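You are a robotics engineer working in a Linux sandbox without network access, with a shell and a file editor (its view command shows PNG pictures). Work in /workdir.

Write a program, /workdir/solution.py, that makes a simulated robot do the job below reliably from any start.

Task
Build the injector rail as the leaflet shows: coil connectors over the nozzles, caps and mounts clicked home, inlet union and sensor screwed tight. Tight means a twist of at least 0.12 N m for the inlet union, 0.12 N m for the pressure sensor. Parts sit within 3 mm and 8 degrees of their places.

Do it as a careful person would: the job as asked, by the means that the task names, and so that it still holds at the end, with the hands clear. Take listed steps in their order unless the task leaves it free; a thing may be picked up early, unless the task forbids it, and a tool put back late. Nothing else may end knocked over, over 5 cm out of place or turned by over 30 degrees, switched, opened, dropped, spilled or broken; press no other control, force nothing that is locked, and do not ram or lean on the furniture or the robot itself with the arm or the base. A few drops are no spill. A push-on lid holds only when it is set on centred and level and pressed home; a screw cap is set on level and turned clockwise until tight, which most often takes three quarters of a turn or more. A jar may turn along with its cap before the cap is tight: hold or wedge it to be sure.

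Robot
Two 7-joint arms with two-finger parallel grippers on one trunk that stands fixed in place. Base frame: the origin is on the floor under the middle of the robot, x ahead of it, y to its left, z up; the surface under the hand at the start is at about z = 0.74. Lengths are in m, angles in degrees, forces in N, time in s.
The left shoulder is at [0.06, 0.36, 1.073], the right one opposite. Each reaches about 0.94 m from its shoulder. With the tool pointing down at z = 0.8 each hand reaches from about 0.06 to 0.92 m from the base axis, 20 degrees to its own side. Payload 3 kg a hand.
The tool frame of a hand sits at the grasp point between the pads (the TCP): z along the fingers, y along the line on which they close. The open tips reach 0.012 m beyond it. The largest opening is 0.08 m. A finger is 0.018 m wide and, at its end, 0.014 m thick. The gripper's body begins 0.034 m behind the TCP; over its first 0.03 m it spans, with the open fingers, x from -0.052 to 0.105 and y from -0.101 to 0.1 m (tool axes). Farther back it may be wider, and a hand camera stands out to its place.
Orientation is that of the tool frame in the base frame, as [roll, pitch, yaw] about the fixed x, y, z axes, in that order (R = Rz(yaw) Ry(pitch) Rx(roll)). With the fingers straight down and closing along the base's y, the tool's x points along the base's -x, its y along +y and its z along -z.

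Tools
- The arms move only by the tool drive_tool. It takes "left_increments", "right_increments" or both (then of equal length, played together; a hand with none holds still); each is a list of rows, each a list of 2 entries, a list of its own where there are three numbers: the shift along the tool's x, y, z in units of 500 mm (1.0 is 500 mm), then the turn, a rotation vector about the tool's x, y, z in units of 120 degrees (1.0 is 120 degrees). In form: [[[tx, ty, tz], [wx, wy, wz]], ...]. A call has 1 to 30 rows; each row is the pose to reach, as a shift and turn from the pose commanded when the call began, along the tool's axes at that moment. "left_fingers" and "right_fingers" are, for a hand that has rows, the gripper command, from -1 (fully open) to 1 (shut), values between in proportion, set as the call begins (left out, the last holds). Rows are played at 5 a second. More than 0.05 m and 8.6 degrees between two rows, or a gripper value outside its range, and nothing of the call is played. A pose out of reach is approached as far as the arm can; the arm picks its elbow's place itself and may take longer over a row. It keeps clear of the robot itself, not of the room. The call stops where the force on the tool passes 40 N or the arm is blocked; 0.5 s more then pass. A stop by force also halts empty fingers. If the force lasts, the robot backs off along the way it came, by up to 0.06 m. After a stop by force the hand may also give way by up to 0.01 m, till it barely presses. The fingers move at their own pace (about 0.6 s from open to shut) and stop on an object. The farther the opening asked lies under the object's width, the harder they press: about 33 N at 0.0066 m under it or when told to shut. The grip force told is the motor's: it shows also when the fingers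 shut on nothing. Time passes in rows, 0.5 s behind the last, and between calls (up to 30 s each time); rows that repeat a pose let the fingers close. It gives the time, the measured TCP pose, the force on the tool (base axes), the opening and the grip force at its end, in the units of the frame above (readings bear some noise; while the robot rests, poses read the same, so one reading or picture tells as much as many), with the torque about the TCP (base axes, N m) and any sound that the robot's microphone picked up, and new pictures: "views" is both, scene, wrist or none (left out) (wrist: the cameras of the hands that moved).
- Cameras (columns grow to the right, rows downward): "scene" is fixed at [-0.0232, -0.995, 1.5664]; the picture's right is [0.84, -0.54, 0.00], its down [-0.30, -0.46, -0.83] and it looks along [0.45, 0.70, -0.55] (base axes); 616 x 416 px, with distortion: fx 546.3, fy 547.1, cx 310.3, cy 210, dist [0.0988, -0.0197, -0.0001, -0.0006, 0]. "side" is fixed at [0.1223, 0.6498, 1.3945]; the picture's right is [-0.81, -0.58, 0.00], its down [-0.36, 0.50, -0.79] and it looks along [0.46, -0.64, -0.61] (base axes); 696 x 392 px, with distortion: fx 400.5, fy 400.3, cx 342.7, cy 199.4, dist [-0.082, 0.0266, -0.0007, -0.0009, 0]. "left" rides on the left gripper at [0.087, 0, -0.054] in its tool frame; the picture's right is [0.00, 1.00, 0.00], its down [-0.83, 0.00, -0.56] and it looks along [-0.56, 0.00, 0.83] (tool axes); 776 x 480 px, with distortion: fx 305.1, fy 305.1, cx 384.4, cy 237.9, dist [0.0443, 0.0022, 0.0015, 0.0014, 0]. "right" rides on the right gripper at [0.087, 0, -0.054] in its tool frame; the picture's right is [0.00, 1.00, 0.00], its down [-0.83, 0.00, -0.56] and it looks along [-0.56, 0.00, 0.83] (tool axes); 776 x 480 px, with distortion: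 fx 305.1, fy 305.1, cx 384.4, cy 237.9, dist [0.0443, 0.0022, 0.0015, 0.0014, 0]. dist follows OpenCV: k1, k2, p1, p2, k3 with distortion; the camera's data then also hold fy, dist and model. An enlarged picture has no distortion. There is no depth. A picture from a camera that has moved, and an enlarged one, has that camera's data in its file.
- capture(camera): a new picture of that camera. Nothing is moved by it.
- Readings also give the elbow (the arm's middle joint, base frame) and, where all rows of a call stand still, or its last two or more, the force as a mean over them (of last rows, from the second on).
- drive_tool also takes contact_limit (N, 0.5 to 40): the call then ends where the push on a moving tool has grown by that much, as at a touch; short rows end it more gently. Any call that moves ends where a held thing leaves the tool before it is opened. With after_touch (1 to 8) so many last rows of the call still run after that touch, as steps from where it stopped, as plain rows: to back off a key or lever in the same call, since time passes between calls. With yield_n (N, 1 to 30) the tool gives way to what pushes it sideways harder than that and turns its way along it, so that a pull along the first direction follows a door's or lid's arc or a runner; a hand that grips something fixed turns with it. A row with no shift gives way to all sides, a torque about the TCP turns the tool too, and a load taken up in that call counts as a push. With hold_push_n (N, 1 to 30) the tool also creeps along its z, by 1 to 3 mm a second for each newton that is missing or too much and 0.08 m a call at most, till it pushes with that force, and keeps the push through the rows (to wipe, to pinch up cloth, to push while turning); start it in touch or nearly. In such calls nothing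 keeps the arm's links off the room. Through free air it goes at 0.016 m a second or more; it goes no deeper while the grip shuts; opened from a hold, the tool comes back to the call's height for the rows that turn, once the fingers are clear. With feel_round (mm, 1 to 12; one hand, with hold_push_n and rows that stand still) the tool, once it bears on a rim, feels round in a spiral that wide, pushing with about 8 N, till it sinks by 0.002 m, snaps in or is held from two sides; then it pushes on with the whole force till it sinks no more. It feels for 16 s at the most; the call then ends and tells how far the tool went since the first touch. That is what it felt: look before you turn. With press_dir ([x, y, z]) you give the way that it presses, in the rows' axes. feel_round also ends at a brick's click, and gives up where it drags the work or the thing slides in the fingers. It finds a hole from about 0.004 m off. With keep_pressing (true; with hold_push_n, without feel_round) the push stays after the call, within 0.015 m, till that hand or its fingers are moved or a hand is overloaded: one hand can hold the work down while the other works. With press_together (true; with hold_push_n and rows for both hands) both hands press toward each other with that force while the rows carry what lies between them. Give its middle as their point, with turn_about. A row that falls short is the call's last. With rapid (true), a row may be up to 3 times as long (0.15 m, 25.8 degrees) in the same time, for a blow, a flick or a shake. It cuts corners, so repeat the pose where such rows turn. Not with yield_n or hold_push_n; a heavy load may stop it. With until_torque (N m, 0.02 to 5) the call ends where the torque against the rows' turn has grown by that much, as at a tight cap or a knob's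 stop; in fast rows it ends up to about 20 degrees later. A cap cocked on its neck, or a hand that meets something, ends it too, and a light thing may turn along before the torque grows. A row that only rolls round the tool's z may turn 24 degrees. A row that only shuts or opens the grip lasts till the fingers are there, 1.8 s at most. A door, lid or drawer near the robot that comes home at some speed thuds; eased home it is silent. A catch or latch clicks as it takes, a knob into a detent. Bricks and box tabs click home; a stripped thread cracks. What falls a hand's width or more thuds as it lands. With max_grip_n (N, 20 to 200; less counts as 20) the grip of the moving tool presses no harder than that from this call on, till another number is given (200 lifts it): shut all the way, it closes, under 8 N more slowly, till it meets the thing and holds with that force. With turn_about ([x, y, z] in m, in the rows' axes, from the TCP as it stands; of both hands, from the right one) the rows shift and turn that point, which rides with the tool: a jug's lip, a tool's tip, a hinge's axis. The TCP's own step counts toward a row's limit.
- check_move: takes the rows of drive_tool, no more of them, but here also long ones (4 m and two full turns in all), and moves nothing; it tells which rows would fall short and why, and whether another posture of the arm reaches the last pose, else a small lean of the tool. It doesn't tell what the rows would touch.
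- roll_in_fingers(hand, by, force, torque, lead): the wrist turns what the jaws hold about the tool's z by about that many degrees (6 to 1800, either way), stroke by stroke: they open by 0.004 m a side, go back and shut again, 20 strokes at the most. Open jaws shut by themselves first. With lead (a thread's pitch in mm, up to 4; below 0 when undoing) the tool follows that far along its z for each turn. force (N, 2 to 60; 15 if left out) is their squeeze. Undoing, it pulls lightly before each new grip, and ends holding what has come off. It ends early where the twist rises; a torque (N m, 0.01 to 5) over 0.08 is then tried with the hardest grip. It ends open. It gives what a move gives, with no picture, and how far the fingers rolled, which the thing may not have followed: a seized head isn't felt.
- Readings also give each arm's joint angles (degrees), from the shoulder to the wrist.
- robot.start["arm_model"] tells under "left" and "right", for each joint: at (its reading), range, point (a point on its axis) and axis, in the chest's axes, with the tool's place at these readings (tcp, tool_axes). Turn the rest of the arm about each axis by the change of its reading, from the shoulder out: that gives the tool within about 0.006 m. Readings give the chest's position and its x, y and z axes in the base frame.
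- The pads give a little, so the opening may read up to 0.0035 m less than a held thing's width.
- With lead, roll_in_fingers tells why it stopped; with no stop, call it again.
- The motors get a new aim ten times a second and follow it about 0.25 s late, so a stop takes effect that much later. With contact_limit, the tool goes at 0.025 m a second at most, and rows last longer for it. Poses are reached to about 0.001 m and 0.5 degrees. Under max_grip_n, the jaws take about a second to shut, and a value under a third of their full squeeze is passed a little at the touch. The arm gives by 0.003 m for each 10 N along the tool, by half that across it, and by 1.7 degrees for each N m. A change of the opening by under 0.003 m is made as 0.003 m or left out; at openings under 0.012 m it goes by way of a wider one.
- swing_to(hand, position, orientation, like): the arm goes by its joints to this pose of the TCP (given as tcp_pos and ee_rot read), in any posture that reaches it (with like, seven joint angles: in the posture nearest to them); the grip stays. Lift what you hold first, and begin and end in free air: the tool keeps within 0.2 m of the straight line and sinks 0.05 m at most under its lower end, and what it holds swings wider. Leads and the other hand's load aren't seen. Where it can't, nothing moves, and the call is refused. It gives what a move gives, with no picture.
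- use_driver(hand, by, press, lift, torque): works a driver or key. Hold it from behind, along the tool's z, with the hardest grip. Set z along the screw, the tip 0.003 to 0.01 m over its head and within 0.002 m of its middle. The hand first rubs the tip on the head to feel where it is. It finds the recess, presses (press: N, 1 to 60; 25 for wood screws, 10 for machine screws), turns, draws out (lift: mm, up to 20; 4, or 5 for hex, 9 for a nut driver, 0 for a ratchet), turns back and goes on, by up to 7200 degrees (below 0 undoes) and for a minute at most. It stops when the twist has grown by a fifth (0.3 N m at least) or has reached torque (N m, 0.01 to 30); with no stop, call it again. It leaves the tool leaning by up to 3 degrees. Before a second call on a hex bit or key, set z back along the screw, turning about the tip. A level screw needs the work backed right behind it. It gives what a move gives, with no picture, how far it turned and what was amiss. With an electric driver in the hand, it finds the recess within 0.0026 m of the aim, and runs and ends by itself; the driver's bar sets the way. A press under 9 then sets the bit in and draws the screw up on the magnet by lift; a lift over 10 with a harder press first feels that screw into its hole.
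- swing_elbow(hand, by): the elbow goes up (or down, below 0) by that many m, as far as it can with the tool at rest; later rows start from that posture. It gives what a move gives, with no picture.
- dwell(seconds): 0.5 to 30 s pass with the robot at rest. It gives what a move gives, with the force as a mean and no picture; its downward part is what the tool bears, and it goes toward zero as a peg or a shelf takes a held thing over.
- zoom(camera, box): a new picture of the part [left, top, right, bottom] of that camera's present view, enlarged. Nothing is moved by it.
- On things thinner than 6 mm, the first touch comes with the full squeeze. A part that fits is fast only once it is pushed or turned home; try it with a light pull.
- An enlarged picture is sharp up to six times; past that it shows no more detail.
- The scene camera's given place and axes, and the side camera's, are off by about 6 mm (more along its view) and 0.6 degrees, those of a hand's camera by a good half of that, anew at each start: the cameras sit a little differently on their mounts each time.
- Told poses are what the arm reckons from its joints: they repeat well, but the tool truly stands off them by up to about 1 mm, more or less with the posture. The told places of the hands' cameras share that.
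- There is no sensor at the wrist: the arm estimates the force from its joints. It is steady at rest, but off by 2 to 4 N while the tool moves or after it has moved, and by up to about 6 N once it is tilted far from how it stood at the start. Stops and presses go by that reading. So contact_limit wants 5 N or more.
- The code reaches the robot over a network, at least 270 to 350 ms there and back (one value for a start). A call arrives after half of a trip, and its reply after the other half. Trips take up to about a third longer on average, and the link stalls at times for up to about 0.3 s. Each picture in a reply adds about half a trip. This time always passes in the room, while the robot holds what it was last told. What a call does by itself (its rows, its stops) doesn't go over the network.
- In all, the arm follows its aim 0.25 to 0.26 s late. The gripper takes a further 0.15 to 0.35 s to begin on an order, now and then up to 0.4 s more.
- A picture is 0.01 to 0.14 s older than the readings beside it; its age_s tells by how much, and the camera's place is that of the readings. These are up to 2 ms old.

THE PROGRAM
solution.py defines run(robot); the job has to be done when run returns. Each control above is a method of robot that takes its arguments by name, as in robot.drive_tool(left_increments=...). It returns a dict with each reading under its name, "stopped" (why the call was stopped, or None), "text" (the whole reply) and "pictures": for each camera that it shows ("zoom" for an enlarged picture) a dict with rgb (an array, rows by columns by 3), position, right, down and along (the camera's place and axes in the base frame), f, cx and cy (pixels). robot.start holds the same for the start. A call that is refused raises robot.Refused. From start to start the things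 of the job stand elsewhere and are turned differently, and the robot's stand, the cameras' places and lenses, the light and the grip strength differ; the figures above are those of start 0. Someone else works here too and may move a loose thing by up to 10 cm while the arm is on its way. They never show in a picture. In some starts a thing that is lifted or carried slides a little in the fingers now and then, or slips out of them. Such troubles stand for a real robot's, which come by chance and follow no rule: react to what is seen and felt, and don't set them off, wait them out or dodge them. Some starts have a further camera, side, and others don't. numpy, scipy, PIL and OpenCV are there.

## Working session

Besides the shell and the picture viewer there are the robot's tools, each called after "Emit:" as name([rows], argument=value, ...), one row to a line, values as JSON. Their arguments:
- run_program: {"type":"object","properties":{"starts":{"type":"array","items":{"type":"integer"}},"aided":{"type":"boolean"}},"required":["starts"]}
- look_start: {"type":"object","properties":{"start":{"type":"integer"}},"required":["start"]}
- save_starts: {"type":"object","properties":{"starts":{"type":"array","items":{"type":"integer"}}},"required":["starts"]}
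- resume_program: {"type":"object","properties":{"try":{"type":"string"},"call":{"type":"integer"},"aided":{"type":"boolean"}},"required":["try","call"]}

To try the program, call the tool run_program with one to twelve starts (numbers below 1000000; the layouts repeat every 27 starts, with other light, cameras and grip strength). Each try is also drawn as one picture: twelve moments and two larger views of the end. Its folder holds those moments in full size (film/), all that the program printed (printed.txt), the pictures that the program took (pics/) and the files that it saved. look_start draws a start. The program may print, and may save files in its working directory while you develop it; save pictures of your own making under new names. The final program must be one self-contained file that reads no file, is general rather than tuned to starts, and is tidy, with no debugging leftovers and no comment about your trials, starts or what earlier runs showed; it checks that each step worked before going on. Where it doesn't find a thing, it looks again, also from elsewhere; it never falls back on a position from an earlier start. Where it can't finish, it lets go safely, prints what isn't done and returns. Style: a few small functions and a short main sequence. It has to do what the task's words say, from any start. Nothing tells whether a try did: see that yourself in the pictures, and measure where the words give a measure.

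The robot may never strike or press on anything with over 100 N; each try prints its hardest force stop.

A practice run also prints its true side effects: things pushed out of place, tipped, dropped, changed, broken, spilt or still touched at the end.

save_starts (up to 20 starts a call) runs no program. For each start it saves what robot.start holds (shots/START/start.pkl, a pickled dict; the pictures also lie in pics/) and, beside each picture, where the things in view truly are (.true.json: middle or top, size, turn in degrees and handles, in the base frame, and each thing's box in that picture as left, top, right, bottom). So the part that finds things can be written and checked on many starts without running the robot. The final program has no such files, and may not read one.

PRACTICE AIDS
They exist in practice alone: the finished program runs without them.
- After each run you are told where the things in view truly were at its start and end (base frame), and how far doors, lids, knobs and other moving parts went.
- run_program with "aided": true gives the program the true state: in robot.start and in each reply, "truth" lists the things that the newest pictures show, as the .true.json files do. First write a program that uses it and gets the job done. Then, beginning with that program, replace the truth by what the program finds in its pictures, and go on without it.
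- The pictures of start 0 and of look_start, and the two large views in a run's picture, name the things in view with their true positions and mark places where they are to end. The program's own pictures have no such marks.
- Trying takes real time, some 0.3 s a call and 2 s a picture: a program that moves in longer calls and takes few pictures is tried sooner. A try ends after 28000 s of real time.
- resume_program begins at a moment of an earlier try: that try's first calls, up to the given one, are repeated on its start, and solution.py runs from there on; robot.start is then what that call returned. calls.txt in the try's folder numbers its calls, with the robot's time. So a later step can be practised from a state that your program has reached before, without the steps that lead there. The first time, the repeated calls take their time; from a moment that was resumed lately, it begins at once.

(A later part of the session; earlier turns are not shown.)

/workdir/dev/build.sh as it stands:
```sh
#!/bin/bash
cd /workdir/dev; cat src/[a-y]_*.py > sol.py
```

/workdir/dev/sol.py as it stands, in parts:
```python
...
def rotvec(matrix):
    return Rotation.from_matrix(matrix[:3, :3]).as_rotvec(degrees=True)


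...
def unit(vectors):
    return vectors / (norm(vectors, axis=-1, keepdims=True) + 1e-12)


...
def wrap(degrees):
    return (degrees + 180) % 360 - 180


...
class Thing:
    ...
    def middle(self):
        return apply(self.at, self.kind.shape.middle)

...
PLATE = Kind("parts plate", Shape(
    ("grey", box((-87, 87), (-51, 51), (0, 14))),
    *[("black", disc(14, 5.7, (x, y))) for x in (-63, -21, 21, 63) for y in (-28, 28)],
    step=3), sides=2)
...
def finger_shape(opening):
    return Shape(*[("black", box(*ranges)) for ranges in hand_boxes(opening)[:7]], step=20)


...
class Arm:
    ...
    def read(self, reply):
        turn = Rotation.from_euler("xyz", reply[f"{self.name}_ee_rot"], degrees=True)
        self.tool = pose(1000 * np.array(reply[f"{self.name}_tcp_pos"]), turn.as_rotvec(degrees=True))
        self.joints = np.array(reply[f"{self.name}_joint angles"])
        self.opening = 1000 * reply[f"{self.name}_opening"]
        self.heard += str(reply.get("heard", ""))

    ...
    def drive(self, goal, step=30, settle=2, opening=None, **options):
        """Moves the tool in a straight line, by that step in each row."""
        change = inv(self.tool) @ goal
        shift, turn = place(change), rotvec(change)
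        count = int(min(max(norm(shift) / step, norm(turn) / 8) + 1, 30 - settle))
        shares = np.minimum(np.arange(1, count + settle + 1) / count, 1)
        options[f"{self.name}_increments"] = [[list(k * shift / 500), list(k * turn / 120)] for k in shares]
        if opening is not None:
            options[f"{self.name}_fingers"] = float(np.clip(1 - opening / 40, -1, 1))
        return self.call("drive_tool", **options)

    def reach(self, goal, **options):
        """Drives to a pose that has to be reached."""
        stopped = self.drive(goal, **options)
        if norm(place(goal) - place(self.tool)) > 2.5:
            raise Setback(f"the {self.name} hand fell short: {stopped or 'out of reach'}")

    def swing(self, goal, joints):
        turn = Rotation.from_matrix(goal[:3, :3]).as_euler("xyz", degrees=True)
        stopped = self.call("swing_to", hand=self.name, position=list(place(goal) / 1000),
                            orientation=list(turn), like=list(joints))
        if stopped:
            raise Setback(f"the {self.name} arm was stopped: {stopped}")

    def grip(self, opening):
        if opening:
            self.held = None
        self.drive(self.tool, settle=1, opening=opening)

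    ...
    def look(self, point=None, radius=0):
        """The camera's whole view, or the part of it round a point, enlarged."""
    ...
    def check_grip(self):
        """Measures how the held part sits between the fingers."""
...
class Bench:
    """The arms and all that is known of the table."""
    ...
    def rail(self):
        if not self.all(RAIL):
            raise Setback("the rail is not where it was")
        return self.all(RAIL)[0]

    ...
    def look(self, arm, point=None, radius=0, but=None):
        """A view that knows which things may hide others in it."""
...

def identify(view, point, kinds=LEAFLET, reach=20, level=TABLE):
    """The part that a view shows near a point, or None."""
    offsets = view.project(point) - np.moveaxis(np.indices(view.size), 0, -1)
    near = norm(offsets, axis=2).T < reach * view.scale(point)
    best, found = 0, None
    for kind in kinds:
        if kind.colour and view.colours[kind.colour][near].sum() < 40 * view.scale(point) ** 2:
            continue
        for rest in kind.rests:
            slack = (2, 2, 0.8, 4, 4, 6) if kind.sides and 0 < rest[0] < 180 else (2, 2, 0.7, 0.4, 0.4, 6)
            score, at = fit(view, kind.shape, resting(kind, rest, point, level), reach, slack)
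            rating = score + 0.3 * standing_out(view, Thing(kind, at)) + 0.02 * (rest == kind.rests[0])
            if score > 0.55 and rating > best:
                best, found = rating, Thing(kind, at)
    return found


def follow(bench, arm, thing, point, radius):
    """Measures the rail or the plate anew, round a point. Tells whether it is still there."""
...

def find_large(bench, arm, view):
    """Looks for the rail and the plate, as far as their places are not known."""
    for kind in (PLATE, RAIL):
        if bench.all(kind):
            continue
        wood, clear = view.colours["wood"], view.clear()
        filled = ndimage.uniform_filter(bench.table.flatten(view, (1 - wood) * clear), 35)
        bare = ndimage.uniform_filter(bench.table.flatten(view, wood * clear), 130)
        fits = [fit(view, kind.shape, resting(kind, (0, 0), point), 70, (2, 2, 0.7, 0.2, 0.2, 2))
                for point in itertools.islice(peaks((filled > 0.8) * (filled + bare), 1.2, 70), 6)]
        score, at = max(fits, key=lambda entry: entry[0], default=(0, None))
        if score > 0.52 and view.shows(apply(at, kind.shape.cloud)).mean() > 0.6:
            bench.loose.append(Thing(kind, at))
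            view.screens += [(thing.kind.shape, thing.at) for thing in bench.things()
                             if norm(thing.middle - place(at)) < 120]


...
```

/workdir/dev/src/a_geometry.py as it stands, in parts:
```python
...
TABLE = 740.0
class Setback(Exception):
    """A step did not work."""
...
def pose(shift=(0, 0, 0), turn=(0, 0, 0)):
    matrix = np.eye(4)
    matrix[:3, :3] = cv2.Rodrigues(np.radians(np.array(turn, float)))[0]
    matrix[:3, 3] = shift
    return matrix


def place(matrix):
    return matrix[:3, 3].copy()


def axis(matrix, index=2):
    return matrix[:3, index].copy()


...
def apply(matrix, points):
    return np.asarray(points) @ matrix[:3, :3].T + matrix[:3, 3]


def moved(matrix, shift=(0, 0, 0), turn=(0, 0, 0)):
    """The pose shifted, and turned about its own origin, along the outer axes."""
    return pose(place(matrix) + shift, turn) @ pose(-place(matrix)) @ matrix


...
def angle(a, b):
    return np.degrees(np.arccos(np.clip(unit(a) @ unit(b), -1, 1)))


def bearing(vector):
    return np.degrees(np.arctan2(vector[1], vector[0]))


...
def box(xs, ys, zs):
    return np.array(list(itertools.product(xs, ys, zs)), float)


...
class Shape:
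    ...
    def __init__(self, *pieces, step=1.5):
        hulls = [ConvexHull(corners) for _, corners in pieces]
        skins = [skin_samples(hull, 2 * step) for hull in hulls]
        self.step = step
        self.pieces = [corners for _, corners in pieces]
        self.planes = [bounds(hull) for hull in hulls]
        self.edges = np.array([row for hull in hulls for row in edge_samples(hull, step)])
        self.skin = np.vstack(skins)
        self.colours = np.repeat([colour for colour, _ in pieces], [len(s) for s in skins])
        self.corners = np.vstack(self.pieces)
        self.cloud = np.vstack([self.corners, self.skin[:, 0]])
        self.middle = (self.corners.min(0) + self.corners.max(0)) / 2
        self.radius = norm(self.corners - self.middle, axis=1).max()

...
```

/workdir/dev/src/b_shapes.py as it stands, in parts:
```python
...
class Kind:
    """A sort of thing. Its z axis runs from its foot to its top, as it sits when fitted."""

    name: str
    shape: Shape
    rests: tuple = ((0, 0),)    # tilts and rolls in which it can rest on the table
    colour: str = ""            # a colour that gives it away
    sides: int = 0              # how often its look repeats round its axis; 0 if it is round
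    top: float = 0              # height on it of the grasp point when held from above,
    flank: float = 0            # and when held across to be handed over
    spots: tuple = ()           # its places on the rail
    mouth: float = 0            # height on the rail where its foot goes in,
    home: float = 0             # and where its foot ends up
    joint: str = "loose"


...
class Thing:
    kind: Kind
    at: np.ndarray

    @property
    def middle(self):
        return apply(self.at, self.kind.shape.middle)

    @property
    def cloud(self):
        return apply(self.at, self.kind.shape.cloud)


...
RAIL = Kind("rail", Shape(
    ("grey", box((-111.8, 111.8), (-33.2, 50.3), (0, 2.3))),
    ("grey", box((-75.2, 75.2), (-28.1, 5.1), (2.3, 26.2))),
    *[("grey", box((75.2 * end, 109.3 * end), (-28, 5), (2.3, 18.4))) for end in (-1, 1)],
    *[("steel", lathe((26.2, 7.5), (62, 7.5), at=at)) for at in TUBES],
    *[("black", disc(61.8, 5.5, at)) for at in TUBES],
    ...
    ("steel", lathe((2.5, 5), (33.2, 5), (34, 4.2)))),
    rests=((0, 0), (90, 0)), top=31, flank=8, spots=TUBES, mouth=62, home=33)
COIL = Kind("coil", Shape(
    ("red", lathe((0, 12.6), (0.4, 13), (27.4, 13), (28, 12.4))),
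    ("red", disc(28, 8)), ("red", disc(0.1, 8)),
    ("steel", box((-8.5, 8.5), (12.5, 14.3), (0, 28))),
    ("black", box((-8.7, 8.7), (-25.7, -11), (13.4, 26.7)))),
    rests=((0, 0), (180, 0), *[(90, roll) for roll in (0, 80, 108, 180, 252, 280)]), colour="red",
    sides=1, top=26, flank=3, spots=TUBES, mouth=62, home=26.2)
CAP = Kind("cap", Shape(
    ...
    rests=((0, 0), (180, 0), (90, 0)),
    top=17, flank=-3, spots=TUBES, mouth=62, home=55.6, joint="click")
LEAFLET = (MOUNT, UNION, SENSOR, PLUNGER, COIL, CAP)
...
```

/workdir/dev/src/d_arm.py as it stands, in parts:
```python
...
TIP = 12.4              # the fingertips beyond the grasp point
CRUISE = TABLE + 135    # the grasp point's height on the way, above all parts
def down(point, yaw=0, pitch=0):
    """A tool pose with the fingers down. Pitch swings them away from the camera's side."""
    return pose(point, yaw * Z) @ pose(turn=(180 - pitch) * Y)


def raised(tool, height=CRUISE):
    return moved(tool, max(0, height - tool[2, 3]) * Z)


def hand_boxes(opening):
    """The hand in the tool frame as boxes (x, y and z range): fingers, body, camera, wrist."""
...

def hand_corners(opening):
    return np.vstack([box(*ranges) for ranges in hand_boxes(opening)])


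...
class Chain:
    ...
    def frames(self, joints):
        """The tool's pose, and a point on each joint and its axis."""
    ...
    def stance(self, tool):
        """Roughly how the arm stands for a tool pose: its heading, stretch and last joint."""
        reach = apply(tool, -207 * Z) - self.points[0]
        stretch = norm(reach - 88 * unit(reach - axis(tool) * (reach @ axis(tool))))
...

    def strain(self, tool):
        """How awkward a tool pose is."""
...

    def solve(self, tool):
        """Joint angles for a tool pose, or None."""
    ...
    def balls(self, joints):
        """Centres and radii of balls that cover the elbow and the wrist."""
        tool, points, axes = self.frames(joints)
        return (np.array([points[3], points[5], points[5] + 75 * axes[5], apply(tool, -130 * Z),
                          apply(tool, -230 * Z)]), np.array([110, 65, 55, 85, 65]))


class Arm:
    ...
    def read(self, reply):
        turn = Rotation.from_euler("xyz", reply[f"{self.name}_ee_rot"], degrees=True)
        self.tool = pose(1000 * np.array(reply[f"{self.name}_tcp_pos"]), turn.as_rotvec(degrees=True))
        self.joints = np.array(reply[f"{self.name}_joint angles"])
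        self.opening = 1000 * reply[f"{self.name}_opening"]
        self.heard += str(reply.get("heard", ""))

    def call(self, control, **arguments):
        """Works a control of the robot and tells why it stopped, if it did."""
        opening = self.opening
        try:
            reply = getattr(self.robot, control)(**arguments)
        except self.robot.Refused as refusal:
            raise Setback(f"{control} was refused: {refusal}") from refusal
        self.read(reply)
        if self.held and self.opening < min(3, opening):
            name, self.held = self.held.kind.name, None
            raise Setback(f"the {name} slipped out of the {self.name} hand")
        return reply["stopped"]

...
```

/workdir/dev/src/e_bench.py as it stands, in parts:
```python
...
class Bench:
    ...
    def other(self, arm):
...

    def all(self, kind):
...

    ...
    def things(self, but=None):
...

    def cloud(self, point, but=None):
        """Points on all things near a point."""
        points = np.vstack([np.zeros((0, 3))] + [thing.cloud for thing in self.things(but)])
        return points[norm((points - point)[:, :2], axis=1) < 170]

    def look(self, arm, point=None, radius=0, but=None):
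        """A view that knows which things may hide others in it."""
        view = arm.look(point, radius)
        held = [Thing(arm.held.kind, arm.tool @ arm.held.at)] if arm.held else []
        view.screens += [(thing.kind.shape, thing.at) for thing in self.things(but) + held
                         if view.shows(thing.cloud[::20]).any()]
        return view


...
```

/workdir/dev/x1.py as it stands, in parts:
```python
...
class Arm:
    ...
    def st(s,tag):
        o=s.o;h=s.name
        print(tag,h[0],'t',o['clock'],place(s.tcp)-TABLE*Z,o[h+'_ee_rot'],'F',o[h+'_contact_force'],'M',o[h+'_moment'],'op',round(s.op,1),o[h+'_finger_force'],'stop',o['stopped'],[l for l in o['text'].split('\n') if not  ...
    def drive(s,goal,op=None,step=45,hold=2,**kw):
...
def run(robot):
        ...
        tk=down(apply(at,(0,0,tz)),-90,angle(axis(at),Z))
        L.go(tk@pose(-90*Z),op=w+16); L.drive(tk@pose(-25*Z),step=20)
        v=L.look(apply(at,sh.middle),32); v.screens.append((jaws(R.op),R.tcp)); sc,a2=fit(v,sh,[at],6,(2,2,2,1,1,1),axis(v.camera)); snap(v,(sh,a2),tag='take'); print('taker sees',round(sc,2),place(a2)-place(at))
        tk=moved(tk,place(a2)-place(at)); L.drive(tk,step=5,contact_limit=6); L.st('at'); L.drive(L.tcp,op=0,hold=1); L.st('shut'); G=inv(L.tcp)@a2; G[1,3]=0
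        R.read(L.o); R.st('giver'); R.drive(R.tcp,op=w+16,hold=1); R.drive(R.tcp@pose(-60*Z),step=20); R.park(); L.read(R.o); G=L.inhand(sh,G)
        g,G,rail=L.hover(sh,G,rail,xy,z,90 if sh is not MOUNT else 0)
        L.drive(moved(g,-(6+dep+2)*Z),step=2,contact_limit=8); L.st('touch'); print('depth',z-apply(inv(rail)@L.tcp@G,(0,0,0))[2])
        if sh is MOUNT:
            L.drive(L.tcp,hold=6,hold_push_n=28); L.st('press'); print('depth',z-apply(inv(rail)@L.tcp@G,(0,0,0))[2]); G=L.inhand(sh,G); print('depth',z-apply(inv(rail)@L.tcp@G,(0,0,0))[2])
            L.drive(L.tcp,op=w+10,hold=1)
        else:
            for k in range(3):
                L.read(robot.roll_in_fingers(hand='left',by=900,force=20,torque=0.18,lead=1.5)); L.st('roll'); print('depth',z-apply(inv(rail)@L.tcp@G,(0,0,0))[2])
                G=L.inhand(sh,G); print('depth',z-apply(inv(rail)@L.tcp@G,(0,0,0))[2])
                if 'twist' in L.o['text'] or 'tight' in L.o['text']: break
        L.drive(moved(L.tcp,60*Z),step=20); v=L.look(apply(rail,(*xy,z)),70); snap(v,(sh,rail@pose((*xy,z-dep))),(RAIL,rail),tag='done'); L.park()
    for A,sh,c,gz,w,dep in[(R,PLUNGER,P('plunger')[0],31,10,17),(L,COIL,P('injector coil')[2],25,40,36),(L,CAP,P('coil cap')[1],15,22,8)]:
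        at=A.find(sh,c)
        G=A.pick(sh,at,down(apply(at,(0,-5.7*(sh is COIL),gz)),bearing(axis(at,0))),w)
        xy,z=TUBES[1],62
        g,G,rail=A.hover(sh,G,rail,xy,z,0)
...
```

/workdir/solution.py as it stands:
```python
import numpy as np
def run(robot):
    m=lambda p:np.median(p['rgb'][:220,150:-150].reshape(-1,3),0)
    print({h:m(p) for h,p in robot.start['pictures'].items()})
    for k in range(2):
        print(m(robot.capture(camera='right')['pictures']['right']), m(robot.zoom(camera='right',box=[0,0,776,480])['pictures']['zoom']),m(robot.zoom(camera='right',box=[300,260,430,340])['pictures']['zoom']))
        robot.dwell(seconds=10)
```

```bash
cd /workdir/dev && python - <<'E'
import re
def sub(f,a,b):
    s=open(f).read(); assert a in s,(f,a); open(f,'w').write(s.replace(a,b,1))
sub('src/a_geometry.py','''        self.cloud = np.vstack([self.corners, self.skin[:, 0]])
''','''        points = np.vstack([self.corners, self.edges[:, 0], self.skin[:, 0]])
        self.cloud = points[np.unique(points // (2 * step), axis=0, return_index=True)[1]]
        self.length = self.corners[:, 2].max()
''')
sub('src/b_shapes.py','''    @property
    def cloud(self):''','''    @property
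    def tilt(self):
        return angle(axis(self.at), Z)

    @property
    def cloud(self):''')
sub('src/b_shapes.py','sides=1, top=26, flank=3,','sides=1, top=26,')
sub('src/b_shapes.py','top=17, flank=-3,','top=17,')
sub('src/b_shapes.py','# and when held across to be handed over','# and when held across; only slender parts are handed over like that')
sub('src/d_arm.py','''        """Centres and radii of balls that cover the elbow and the wrist."""
        tool, points, axes = self.frames(joints)
        return (np.array([points[3], points[5], points[5] + 75 * axes[5], apply(tool, -130 * Z),
                          apply(tool, -230 * Z)]), np.array([110, 65, 55, 85, 65]))
''','''        """Centres and radii of balls that cover the elbow, the wrist and the hand's corners."""
        tool, points, axes = self.frames(joints)
        centres = np.vstack([points[3], points[5], points[5] + 75 * axes[5],
                             apply(tool, [-130 * Z, -230 * Z, *hand_corners(50)])])
        return centres, np.pad([110, 65, 55, 85, 65], (0, len(centres) - 5))
''')
sub('src/d_arm.py','def hand_corners(opening):','@cache\ndef hand_corners(opening):')
sub('src/d_arm.py','''        self.heard += str(reply.get("heard", ""))
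''','''        self.heard += "".join(line for line in reply["text"].splitlines() if line.startswith("heard"))

    @property
    def load(self):
        """The held part where it is in the room."""
        return Thing(self.held.kind, self.tool @ self.held.at)
''')
sub('src/e_bench.py','''        held = [Thing(arm.held.kind, arm.tool @ arm.held.at)] if arm.held else []
''','''        held = [arm.load] if arm.held else []
''')
sub('src/e_bench.py','''    def cloud(self, point''','''    def missing(self):
        """The sorts of thing of which not all are accounted for."""
        known = [thing.kind for thing in self.loose + [arm.held for arm in self.arms if arm.held]
                 + [seat for seat in self.seats if seat.filled]]
        return [kind for kind in (RAIL, *LEAFLET) if known.count(kind) < max(len(kind.spots), 1)]

    def cloud(self, point''')
E
cat > src/f_plan.py <<'E'


# ---------------------------------------------------------------- planning

SPARE = 10              # how much wider than a part the fingers open
PITCHES = (0, 12, -12, 25, -25, -45)


def gap(points, tool, opening):
    """The least distance from the hand to any of the points."""
    local = apply(inv(tool), points)
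    local, boxes = local[local[:, 2] < TIP + 15, None], hand_boxes(opening)
    return norm(local - local.clip(boxes[..., 0], boxes[..., 1]), axis=2).min(initial=15)


def leeway(bench, arm, joints):
    """How far an arm in this posture is from the wall and the stands, and how high above the table."""
    centres, radii = arm.chain.balls(joints)
    return (bench.table.room(centres) - radii).min(), (centres[:, 2] - radii).min() - TABLE


def can_take(bench, arm, tool):
    """Whether an arm can safely have its tool in this pose while the other one is parked."""
    apart = norm((place(tool) - place(bench.other(arm).park))[:2]) > 260
    joints = arm.chain.solve(tool) if apart else None
    return joints is not None and np.greater(leeway(bench, arm, joints), (15, 0.8)).all()


def ranked(bench, arm, tools, but=None):
    """Of (tool pose, opening) pairs, those that an arm can come down to, with their costs; easiest first."""
    rated = []
    for tool, opening in tools:
        if arm.chain.stance(tool)[1] < 725:
            room = gap(bench.cloud(place(tool), but), tool, opening)
            rated += [(arm.chain.strain(tool) + 15 / room, tool, opening)] if room > 1.5 else []
    for cost, tool, opening in sorted(rated, key=lambda entry: entry[0]):
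        if can_take(bench, arm, tool) and can_take(bench, arm, raised(tool)):
            yield cost, tool, opening


def route(bench, arm, goal):
    """Tool poses and joint angles by which an arm can swing to a goal, above all parts."""
    ends, hub = (arm.tool, goal), np.array([450, 200 * arm.side, TABLE + 260])
    least = min(5, leeway(bench, arm, arm.joints)[0] - 5), 78
    for stops in ([], [raised(end, CRUISE + 60) for end in ends],
                  [moved(end, hub - place(end)) for end in ends]):
        postures = [arm.chain.solve(tool) for tool in (*stops, goal)]
        if all(joints is not None for joints in postures) and all(
                np.greater(leeway(bench, arm, joints), least).all()
                for leg in itertools.pairwise([arm.joints, *postures]) for joints in np.linspace(*leg, 16)):
            return zip((*stops, goal), postures)
    raise Setback(f"the {arm.name} arm has no safe way to go")


def span(thing, tool):
    """From where to where a thing reaches along the line on which the fingers close."""
    x, y, z = apply(inv(tool), thing.cloud).T
    y = y[(abs(x) < 9) & (abs(z) < TIP)]
    return (y.min(), y.max()) if len(y) else (0, 0)


def grasp(thing, point, yaw, pitch):
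    """A tool pose that has a thing midway between the fingers, and the opening to come with."""
    tool = down(point, yaw, pitch)
    tips = apply(tool, hand_corners(0)[:8])[:, 2].min()
    tool = moved(tool, max(0, thing.cloud[:, 2].min() + 2 - tips, TABLE + 1.5 - tips) * Z)
    ends = span(thing, tool)
    return tool @ pose(np.mean(ends) * Y), np.ptp(ends) + SPARE


def grasps(thing):
    """All ways to take a part: from above if it stands, by its flanks or its ends if it lies."""
    kind = thing.kind
    if 45 < thing.tilt < 135:
        along, across = axis(thing.at), np.cross(axis(thing.at), Z)
        holds = [(thing.middle + shift * way, bearing(way) + turn)
                 for way in (along, across) for turn in (0, 180) for shift in (0, -5, 5)]
    else:
        point = thing.middle + (kind.top - kind.shape.length / 2) * Z
        holds = [(point, bearing(axis(thing.at, 0)) + turn) for turn in range(0, 360, 90 if kind is COIL else 15)]
    return [grasp(thing, point, yaw, pitch) for pitch in PITCHES for point, yaw in holds]


def seat_pose(bench, arm, seat, held):
    """(cost, tool pose, opening) for putting a part that is held like this into its seat, or None."""
    seated = bench.seated(seat)
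    opening = np.ptp(span(held, np.eye(4))) + SPARE
    tools = [seated.at @ pose(seat.kind.drop * Z, turn * Z) @ inv(held.at)
             for turn in range(0, 360, 360 if seat.kind is COIL else 15)]
    if seat.kind.joint == "screw":
        roomy = bench.table.room(seated.middle + 60 * Z) > 125
        tools = [tool for tool in tools if roomy and angle(axis(tool), -Z) < 20]
    return next(ranked(bench, arm, [(tool, opening) for tool in tools], but=seat), None)


def from_above(kind):
    """A part in the tool frame, held by its top."""
    return Thing(kind, inv(down(kind.shape.middle * Y + kind.top * Z)))


def direct_picks(bench, thing, seat):
    """(cost, arm, tool pose, opening) of picks from which a part can go on to its seat."""
    kind = thing.kind
    for arm in bench.arms:
        if thing.tilt < 30:
            for cost, tool, opening in ranked(bench, arm, grasps(thing), but=thing):
                if onward := seat_pose(bench, arm, seat, Thing(kind, inv(tool) @ thing.at)):
                    yield cost + onward[0], arm, tool, opening
                    break
        elif thing.tilt < 135 and kind.flank:
            by_foot = grasp(thing, apply(thing.at, kind.flank * Z), bearing(axis(thing.at)), 0)
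            for cost, tool, opening in ranked(bench, arm, [by_foot], but=thing):
                if onward := seat_pose(bench, bench.other(arm), seat, from_above(kind)):
                    yield cost + onward[0], arm, tool, opening


def best_lean(held):
    """(cost, pitch) at which to set a held part down: upright if it will stay so, else on its side."""
    steady = 3 if held.kind.flank else 25
    tilts = {pitch: angle(axis(down(0 * Z, 0, pitch) @ held.at), Z) for pitch in range(-46, 27)}
    return min(((tilt if tilt < steady else 60 + abs(tilt - 90)) / 5 + abs(pitch) / 50, pitch)
               for pitch, tilt in tilts.items())


def aside_picks(bench, thing):
    """(cost, arm, tool pose, opening) of picks from which a part can be set down elsewhere."""
    for arm in bench.arms:
        for cost, tool, opening in ranked(bench, arm, grasps(thing), but=thing):
            yield cost + best_lean(Thing(thing.kind, inv(tool) @ thing.at))[0], arm, tool, opening


def best_pick(things, picks):
    """The easiest pick of any of the things as (thing, arm, tool pose, opening), or None."""
    options = [(cost - 0.7 * (not arm.parked), thing, arm, *rest)
               for thing in things for cost, arm, *rest in picks(thing)]
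    return min(options, key=lambda option: option[0])[1:] if options else None


def next_pick(bench, seat):
    """What to pick for a seat: a part to fit, else one to lay out better, else what is in its way."""
    parts = bench.all(seat.kind)
    beside = [thing for thing in bench.loose
              if thing.kind.spots and any(norm(thing.middle - part.middle) < 70 for part in parts)]
    pick = (best_pick(parts, lambda thing: direct_picks(bench, thing, seat))
            or best_pick(parts, lambda thing: aside_picks(bench, thing))
            or best_pick(beside, lambda thing: aside_picks(bench, thing)))
    if not pick:
        raise Setback(f"no {seat.kind.name} can be picked up")
    return pick


def free_spots(bench, keep_off=()):
    """Bare places within reach of both arms; roomy and central ones first."""
    spots = box(range(390, 700, 20), range(-240, 241, 20), [TABLE])
    points = np.vstack([thing.cloud[::5] for thing in (*bench.things(), *keep_off)] + [0 * Z])
    room = norm((spots[:, None] - points)[..., :2], axis=2).min(1)
    order = np.argsort(norm(spots - (480, 0, TABLE), axis=1) - 3 * np.minimum(room, 80))
    return spots[order][(bench.table.holds(spots, 60) & (room > 35))[order]]


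def rest_poses(bench, arm, keep_off=()):
    """(tool pose, opening) at which an arm can set down what it holds."""
    pitch = best_lean(arm.held)[1]
    opening = np.ptp(span(arm.held, np.eye(4))) + SPARE
    lowest = apply(down(0 * Z, 0, pitch), np.vstack([arm.held.cloud, hand_corners(0) + 1.5 * Z]))[:, 2].min()
    for spot in free_spots(bench, keep_off)[:40:2]:
        tools = [(down(spot - lowest * Z, yaw, pitch), opening) for yaw in range(0, 360, 45)]
        for _, tool, _ in ranked(bench, arm, tools):
            yield tool, opening


def in_reach(bench, seat):
    held = from_above(seat.kind)
    return any(seat_pose(bench, arm, seat, Thing(held.kind, pose(turn=turn * Z) @ held.at))
               for turn in (0, 180) for arm in bench.arms)
E
python - <<'E'
def sub(f,a,b):
    s=open(f).read(); assert a in s,(f,a); open(f,'w').write(s.replace(a,b,1))
import os; os.chdir('/workdir/dev')
sub('src/b_shapes.py','''    joint: str''','''    drop: float = 0             # how far it is left to slide home by itself
    joint: str''')
sub('src/b_shapes.py','mouth=62, home=33)','mouth=62, home=33, drop=16)')
sub('src/d_arm.py','''    def call(self,''','''    @property
    def parked(self):
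        return norm(place(self.tool) - place(self.park)) < 10

    def call(self,''')
E
cat > ed.py <<'E'
def sub(f,a,b):
    import glob
    f=glob.glob(f'/workdir/dev/src/{f}_*.py')[0]
    s=open(f).read(); assert s.count(a)==1,(f,a,s.count(a)); open(f,'w').write(s.replace(a,b,1))
def func(f,name,new):
    "replace a top-level function or a method"
    import glob,re
    f=glob.glob(f'/workdir/dev/src/{f}_*.py')[0]; L=open(f).read().split('\n')
    I=[i for i,l in enumerate(L) if re.match(rf'\s*(def|class) {name}\b',l)]; assert len(I)==1,(name,I); i=I[0]
    ind=len(L[i])-len(L[i].lstrip()); j=i+1
    while j<len(L) and (not L[j].strip() or len(L[j])-len(L[j].lstrip())>ind): j+=1
    if new:
        while not L[j-1].strip(): j-=1
    L[i:j]=new.strip('\n').split('\n') if new else []; open(f,'w').write('\n'.join(L))
E
```

```text
(no output)
```

```bash
cd /workdir/dev && cat > src/g_steps.py <<'E'


# ---------------------------------------------------------------- moving about

def near(a, b, distance, degrees):
    return norm(place(a) - place(b)) < distance and norm(rotvec(inv(a) @ b)) < degrees


def rise(arm):
    if arm.tool[2, 3] < CRUISE - 10:
        stopped = arm.drive(raised(arm.tool), step=20, settle=1)
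        if arm.tool[2, 3] < CRUISE - 10:
            raise Setback(f"the {arm.name} hand did not rise: {stopped}")


def lower(arm, goal, **options):
    """Lowers the tool, slowly over the last stretch. Tells why it stopped, if it did."""
    return (arm.drive(moved(goal, 12 * Z), step=5, settle=0, contact_limit=8, **options)
            or arm.drive(goal, step=2, settle=1, contact_limit=8))


def travel(bench, arm, goal):
    rise(arm)
    if not near(arm.tool, goal, 6, 6):
        for tool, joints in route(bench, arm, goal):
            arm.swing(tool, joints)


def go_over(bench, arm, tool):
    """Parks the other arm and brings this one above a tool pose."""
    travel(bench, bench.other(arm), bench.other(arm).park)
    travel(bench, arm, raised(tool))


def calibrate(bench, arm):
    for x in (400, 440, 480):
        go_over(bench, arm, down((x, 250 * arm.side, TABLE + 160), 0, -30))
        if arm.calibrate():
            return


def scan_from(bench, x, y, yaw=0, mapping=False):
    """Scans the table from above a place, or from as near it as an arm can safely get."""
    y = np.clip(y, bench.table.right + 130, bench.table.left - 130)
    arm, tool = bench.arms[int(y < 0)], down((x, y, TABLE + 230), yaw)
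    if can_take(bench, arm, tool):
        go_over(bench, arm, tool)
        scan(bench, arm, mapping)


def survey(bench):
    for arm in bench.arms:
        calibrate(bench, arm)
        for x, y in (420, 90), (640, 90), (640, 320), (420, 320), (420, 550), (640, 550):
            if bench.table.holds(np.array([x, (y - 80) * arm.side, TABLE]), 0):
                scan_from(bench, x, y * arm.side, mapping=True)


def search_for_missing(bench, point):
    """Looks over the table from several sides, starting near a point, until all things are found."""
    for yaw in (0, 90, -90):
        sights = box((420, 570, 720), np.arange(bench.table.right + 150, bench.table.left, 190), [TABLE])
        for sight in sorted(sights, key=lambda sight: norm(sight - point)):
            if bench.missing():
                scan_from(bench, *sight[:2], yaw)


# ---------------------------------------------------------------- handling parts

def close_on(arm, thing):
    """Shuts the fingers on a thing and checks by their opening that they have it."""
    ends = span(thing, arm.tool)
    arm.grip(0)
    if not max(np.ptp(ends) - 6, 3) < arm.opening < np.ptp(ends) + 3:
        arm.grip(np.ptp(ends) + SPARE)
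        raise Setback(f"the {arm.name} hand did not get hold of the {thing.kind.name}")
    arm.held = Thing(thing.kind, pose(-np.mean(ends) * Y) @ inv(arm.tool) @ thing.at)


def pick(bench, thing, arm, tool, opening):
    """Picks a part up, unless a last look shows that it lies otherwise than planned for."""
    go_over(bench, arm, tool)
    level = thing.cloud[:, 2].min()
    found = identify(bench.look(arm, thing.middle, 45, but=thing), thing.middle, [thing.kind],
                     level=level if level > TABLE + 6 else TABLE)
    if not found:
        bench.loose.remove(thing)
        raise Setback(f"the {thing.kind.name} is not where it was")
    shift, turn = found.middle - thing.middle, rotvec(found.at @ inv(thing.at))[2]
    changed = norm(shift) > 5 or abs(turn) > 10 or angle(axis(found.at), axis(thing.at)) > 15
    thing.at = found.at
    if changed:
        return
    if stopped := lower(arm, moved(tool, shift * (1, 1, 0), turn * Z), opening=opening):
        raise Setback(f"the {arm.name} hand met something beside the {thing.kind.name}: {stopped}")
    close_on(arm, thing)
    bench.loose.remove(thing)
    rise(arm)


def taking_height(held):
    """How far up a part held across the other hand has to grip to clear the holding fingers."""
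    return max(held.kind.top, apply(inv(held.at), box((-9, 9), [0], (-6, TIP)))[:, 2].max() + TIP + 0.6)


def can_hand_over(bench, giver, seat):
    held = giver.held
    return (held.kind.flank and angle(axis(held.at), -X) < 25 and taking_height(held) < held.kind.top + 4.5
            and seat_pose(bench, bench.other(giver), seat, from_above(held.kind)))


def hand_over(bench, giver, seat):
    """Passes a part held across by its foot to the other hand, which takes it by its top."""
    def taking(part):
        return down(apply(part.at, taking_height(giver.held) * Z), bearing(-axis(part.at)), part.tilt)

    taker, kind = bench.other(giver), seat.kind
    meeting = max(box((420, 480, 540, 600), [0], [CRUISE + 25]),
                  key=lambda point: min(norm((bench.rail.cloud - point)[:, :2], axis=1).min(), 80))
    go_over(bench, giver, down(meeting, -90 * giver.side, 45))
    giver.check_grip()
    if not can_hand_over(bench, giver, seat):
        return
    part = giver.load
    travel(bench, taker, taking(part) @ pose(-90 * Z))
    try:
        taker.reach(taking(part) @ pose(-28 * Z), step=20, opening=36)
        view = taker.look(part.middle, 32)
        view.screens.append((finger_shape(round(giver.opening)), giver.tool))
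        score, part.at = fit(view, kind.shape, [part.at], 6, (2, 2, 2, 1, 1, 1), unit(part.middle - view.eye))
        if score < 0.42 or taker.drive(taking(part), step=4, settle=1, contact_limit=6):
            raise Setback(f"the {kind.name} could not be taken over")
        close_on(taker, part)
        giver.held = None
    finally:
        empty = giver if taker.held else taker
        empty.grip(36)
        empty.drive(empty.tool @ pose(-60 * Z), step=20, settle=0)


def set_down(bench, arm, suits=lambda thing: True, keep_off=()):
    """Puts the held part on a bare place, if possible such that it suits what comes next."""
    options = list(itertools.islice(rest_poses(bench, arm, keep_off), 40))
    if not options:
        raise Setback(f"there is no room for the {arm.held.kind.name}")
    tool, opening = next((option for option in options if suits(Thing(arm.held.kind, option[0] @ arm.held.at))),
                         options[0])
    go_over(bench, arm, tool)
    lower(arm, moved(tool, -1 * Z))
    bench.loose.append(arm.load)
    arm.grip(opening)
    rise(arm)


# ---------------------------------------------------------------- fitting parts

def sight_rail(bench, arm, seat, radius):
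    rail = bench.rail
    if not follow(bench, arm, rail, apply(rail.at, (*seat.spot, seat.kind.mouth)), radius):
        bench.loose.remove(rail)
        raise Setback("the rail is not where it was")


def aim(bench, arm, seat, height):
    """The tool pose that has the held part in line with its seat, its foot at that height."""
    heading = 0 if seat.kind is COIL else bearing(axis(inv(bench.rail.at) @ arm.load.at, 0))
    return bench.rail.at @ pose((*seat.spot, height), heading * Z) @ inv(arm.held.at)


def foot_height(bench, arm):
    return place(inv(bench.rail.at) @ arm.load.at)[2]


def go_over_seat(bench, arm, seat):
    if not (planned := seat_pose(bench, arm, seat, arm.held)):
        raise Setback(f"the {seat.kind.name} cannot be put in as it is held")
    go_over(bench, arm, planned[1])


def line_up(bench, arm, seat):
    """Brings the held part just above its seat, measuring the grip and the rail on the way."""
    go_over_seat(bench, arm, seat)
    arm.check_grip()
    sight_rail(bench, arm, seat, 110)
    go_over_seat(bench, arm, seat)
    arm.reach(aim(bench, arm, seat, seat.kind.mouth + 11), step=15)
    arm.check_grip()
    sight_rail(bench, arm, seat, 60)
    arm.reach(aim(bench, arm, seat, seat.kind.mouth + 8))


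def insert(bench, arm, seat):
    kind = seat.kind
    line_up(bench, arm, seat)
    arm.heard = ""
    arm.drive(aim(bench, arm, seat, kind.home + kind.drop - 2), step=2, contact_limit=8)
    if foot_height(bench, arm) > kind.mouth - 1.5:
        arm.drive(arm.tool, hold_push_n=10, feel_round=4)
        arm.drive(moved(arm.tool, (kind.home + kind.drop - 2 - foot_height(bench, arm)) * Z), step=2, contact_limit=8)
        if foot_height(bench, arm) > kind.mouth - 1.5:
            raise Setback(f"the {kind.name} did not go into its seat")
    seat.filled = True
    if kind.joint == "click":
        press(arm, seat)
    elif kind.joint == "screw" and norm(from_above(kind).middle[:2] - arm.held.middle[:2]) < 1.5:
        screw(arm, seat)
    arm.grip(arm.opening + SPARE * bool(arm.held))
    inspect(bench, arm, seat)


def press(arm, seat):
    arm.drive(arm.tool, settle=7, hold_push_n=28)
    seat.fastened = "snap" in arm.heard or "click" in arm.heard


def screw(arm, seat):
    arm.held = None
    for _ in range(2):
        if stopped := arm.call("roll_in_fingers", hand=arm.name, by=1440, force=30, torque=0.18, lead=1.5):
            seat.fastened = "torque asked" in stopped
            return


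def inspect(bench, arm, seat):
    rise(arm)
    sight_rail(bench, arm, seat, 80)
    seated, kind = bench.seated(seat), seat.kind
    view = bench.look(arm, apply(seated.at, kind.top * Z), 35, but=seat)
    guesses = [seated.at @ pose(lift * Z, turn * Z)
               for lift in (0, 2, 4) for turn in range(0, 360 // (kind.sides or 360), 10)]
    score, at = fit(view, kind.shape, guesses, 1, (0.3, 0.3, 2, 1, 1, 6))
    print("inspect", round(score, 2), place(inv(seated.at) @ at), rotvec(inv(seated.at) @ at), seat.fastened)
    seat.checked = True


def advance(bench, seat):
    """Takes the next step toward a finished seat."""
    arm = next((arm for arm in bench.arms if arm.held), None)
    if not arm:
        pick(bench, *next_pick(bench, seat))
    elif arm.held.kind is not seat.kind:
        set_down(bench, arm)
    elif seat_pose(bench, arm, seat, arm.held):
        insert(bench, arm, seat)
    elif can_hand_over(bench, arm, seat):
        hand_over(bench, arm, seat)
    else:
        set_down(bench, arm, lambda thing: any(direct_picks(bench, thing, seat)))


def look_round(bench):
    """Finds out what is where after a setback."""
    arm = min(bench.arms, key=lambda arm: (arm.parked, not arm.held))
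    go_over(bench, arm, arm.tool)
    scan(bench, arm)
    search_for_missing(bench, place(arm.tool))


def complete(bench, seat):
    upset = bool(bench.missing())
    for _ in range(12):
        try:
            if upset:
                look_round(bench)
            advance(bench, seat)
            upset = False
        except Setback as setback:
            print(f"{seat.kind.name}: {setback}")
            upset = True
        if seat.checked or seat.filled:
            return


def run(robot):
    bench = Bench(robot)
    survey(bench)
    for seat in bench.seats:
        complete(bench, seat)
    for arm in bench.arms:
        travel(bench, arm, arm.park)
E
cat > src/z_dev.py <<'E'

# ================================================================ DEV LOGGING
import time, pickle, sys as _sys, functools
np.set_printoptions(precision=1,suppress=True,linewidth=200)
_G=globals(); _S=dict(n=0,v=0,t0=time.time(),clock=0,truth=None,d=0)
def _log(*a): print(f"[{_S['n']} {_S['clock']:.0f}s]"+' '*_S['d'],*a,flush=True)
def _d(x):
    if isinstance(x,Thing): return f"{x.kind.name}@{x.middle-TABLE*Z} t{x.tilt:.0f} h{bearing(axis(x.at,0)):.0f}"
    if isinstance(x,Arm): return x.name
    if isinstance(x,Seat): return f"{x.kind.name}{x.spot}"
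    if isinstance(x,np.ndarray) and x.shape==(4,4): return f"{place(x)-TABLE*Z} y{wrap(bearing(axis(x,1))-90):.0f} p{np.degrees(np.arcsin(-x[2,0])):.0f}"
    if isinstance(x,(float,np.floating)): return f"{x:.2f}"
    if isinstance(x,Bench) or callable(x): return ''
    return str(x)
def _trace(name):
    f=_G[name]
    def g(*a,**k):
        _log(name.upper(),*[_d(x) for x in a]); _S['d']+=1
        try: return f(*a,**k)
        finally: _S['d']-=1
    _G[name]=g
for _n in 'pick hand_over set_down insert press screw inspect search_for_missing look_round fasten move_rail'.split():
    if _n in _G: _trace(_n)
class _Robot:
    def __init__(s,r): s.r=r; s.start=r.start; s.Refused=r.Refused
    def __getattr__(s,n):
        def g(**k):
            _S['n']+=1; o=getattr(s.r,n)(**k); _S['clock']=o.get('clock',_S['clock'])
            if o.get('truth'): _S['truth']=o['truth']
            if n!='zoom':
                x=[l for l in o['text'].split('\n') if l and not l.startswith(('left_','right_','chest','clock','truth'))]
                h=k.get('hand') or ('left' if 'left_increments' in k else 'right')
                if x or 'hold_push_n' in k or k.get(h+'_fingers')==1: _log('  <',n,h,np.array(o[h+'_tcp_pos'])*1000-TABLE*Z,'F',o[h+'_contact_force'],'op',round(o[h+'_opening']*1000,1),[l.replace('the force on the tool changed by as much as was asked; the commanded pose now lies on the row\'s line, as far along as the tool got','touch') for l in x])
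            return o
        return g
_KN={id(k.shape):k for k in (RAIL,PLATE,*LEAFLET)}
def _snap(view,items,tag):
    im=np.clip(view.rgb,0,255).astype(np.uint8)
    pickle.dump(dict(jpg=cv2.imencode('.jpg',im,[1,95])[1],focal=view.focal,centre=view.centre,camera=view.camera,items=[(k.name,at) for k,at in items],
        screens=[(_KN[id(s)].name if id(s) in _KN else round(-2*s.pieces[0][:,1].max()),at) for s,at in view.screens],truth=_S['truth']),open(f"v{_S['n']:04d}_{tag}.pkl",'wb'))
_fit=fit
def fit(view,shape,guesses,*a):
    s,at=_fit(view,shape,guesses,*a); who=_sys._getframe(1).f_code.co_name
    if who not in('identify','find_large'):
        _log('  fit',who,f'{s:.2f}',apply(at,shape.middle)-apply(guesses[0],shape.middle),rotvec(at@inv(guesses[0]))); _snap(view,[(_KN[id(shape)],at),(_KN[id(shape)],guesses[0])],who)
    _S.setdefault('fits',[]).append((round(float(s),2),_KN[id(shape)].name))
    return s,at
_identify=identify
def identify(view,point,*a,**k):
    _S['fits']=[]; t=_identify(view,point,*a,**k); _log('  identify',point-TABLE*Z,'->',_d(t),sorted(_S['fits'])[::-1][:2]); _snap(view,[(t.kind,t.at)] if t else [],'id'); return t
_scan=scan
def scan(bench,arm,*a,**k):
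    _log('SCAN',arm.name,_d(arm.tool)); _scan(bench,arm,*a,**k); t=bench.table
    _log('  missing',[k.name for k in bench.missing()],'large',[_d(x) for x in bench.loose if not x.kind.spots],'table',t.near,t.right,t.left,t.far[(t.ys>t.right+30)&(t.ys<t.left-30)][::50])
_foot=foot_height
def foot_height(bench,arm):
    h=_foot(bench,arm); _log('  depth',round(arm.held.kind.mouth-h,1),'xy',place(inv(bench.rail.at)@arm.load.at)[:2]); return h
def _dump(bench,f):
    pickle.dump(dict(table=bench.table.__dict__,loose=[(t.kind.name,t.at) for t in bench.loose],arms=[(a.mount,a.gains,a.held and (a.held.kind.name,a.held.at)) for a in bench.arms],seats=[(s.filled,s.fastened,s.checked) for s in bench.seats]),open(f,'wb'))
_survey=survey
class _Stop(Exception): pass
def survey(bench):
    _S['bench']=bench; _survey(bench); _dump(bench,'survey.pkl'); _log('SURVEYED',len(bench.loose),'missing',[k.name for k in bench.missing()],f"real {time.time()-_S['t0']:.0f}")
    if _G.get('SURVEY_ONLY'): raise _Stop
_run=run
def run(robot):
    try: _run(_Robot(robot))
    except _Stop: pass
    _log('END',f"real {time.time()-_S['t0']:.0f} cpu {time.process_time():.0f}")
E
cat > build.sh <<'E'
#!/bin/bash
# build.sh            -> dev/sol.py only
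# build.sh dev [code] -> solution.py with logging (+ extra code line)
# build.sh final      -> clean solution.py
cd /workdir/dev; cat src/[a-y]_*.py > sol.py
if [ "$1" = dev ]; then cat sol.py src/z_dev.py > ../solution.py; echo "$2" >> ../solution.py; fi
if [ "$1" = final ]; then cp sol.py ../solution.py; fi
E
python - <<'E'
from ed import *
sub('f','''    least = min(5, leeway(bench, arm, arm.joints)[0] - 5), 78
''','''    room, height = leeway(bench, arm, arm.joints)
    least = min(5, room - 5), min(100, height - 15)
''')
sub('f','''            rated += [(arm.chain.strain(tool) + 15 / room, tool, opening)] if room > 1.5 else []
''','''            if room > 1.5:
                turn = norm(rotvec(inv(arm.tool) @ tool))
                rated.append((arm.chain.strain(tool) + 15 / room + turn / 300, tool, opening))
''')
E
./build.sh dev "SURVEY_ONLY=True" && python -c "
import sys; sys.path.insert(0,'/workdir'); import solution as s
for k in (s.RAIL,s.PLATE)+s.LEAFLET: print(k.name,len(k.shape.cloud),s.np.ptp(k.shape.cloud,axis=0))"
```

```text
rail 1296 [223.6 100.8  62. ]
parts plate 842 [174. 102.  14.]
rubber mount 302 [20.  19.6 36.5]
inlet union 267 [23.  19.9 40. ]
pressure sensor 400 [22.8 22.6 39. ]
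plunger 152 [10.   9.9 34. ]
coil 510 [26.  38.7 28. ]
cap 213 [22.  21.6 16. ]
```

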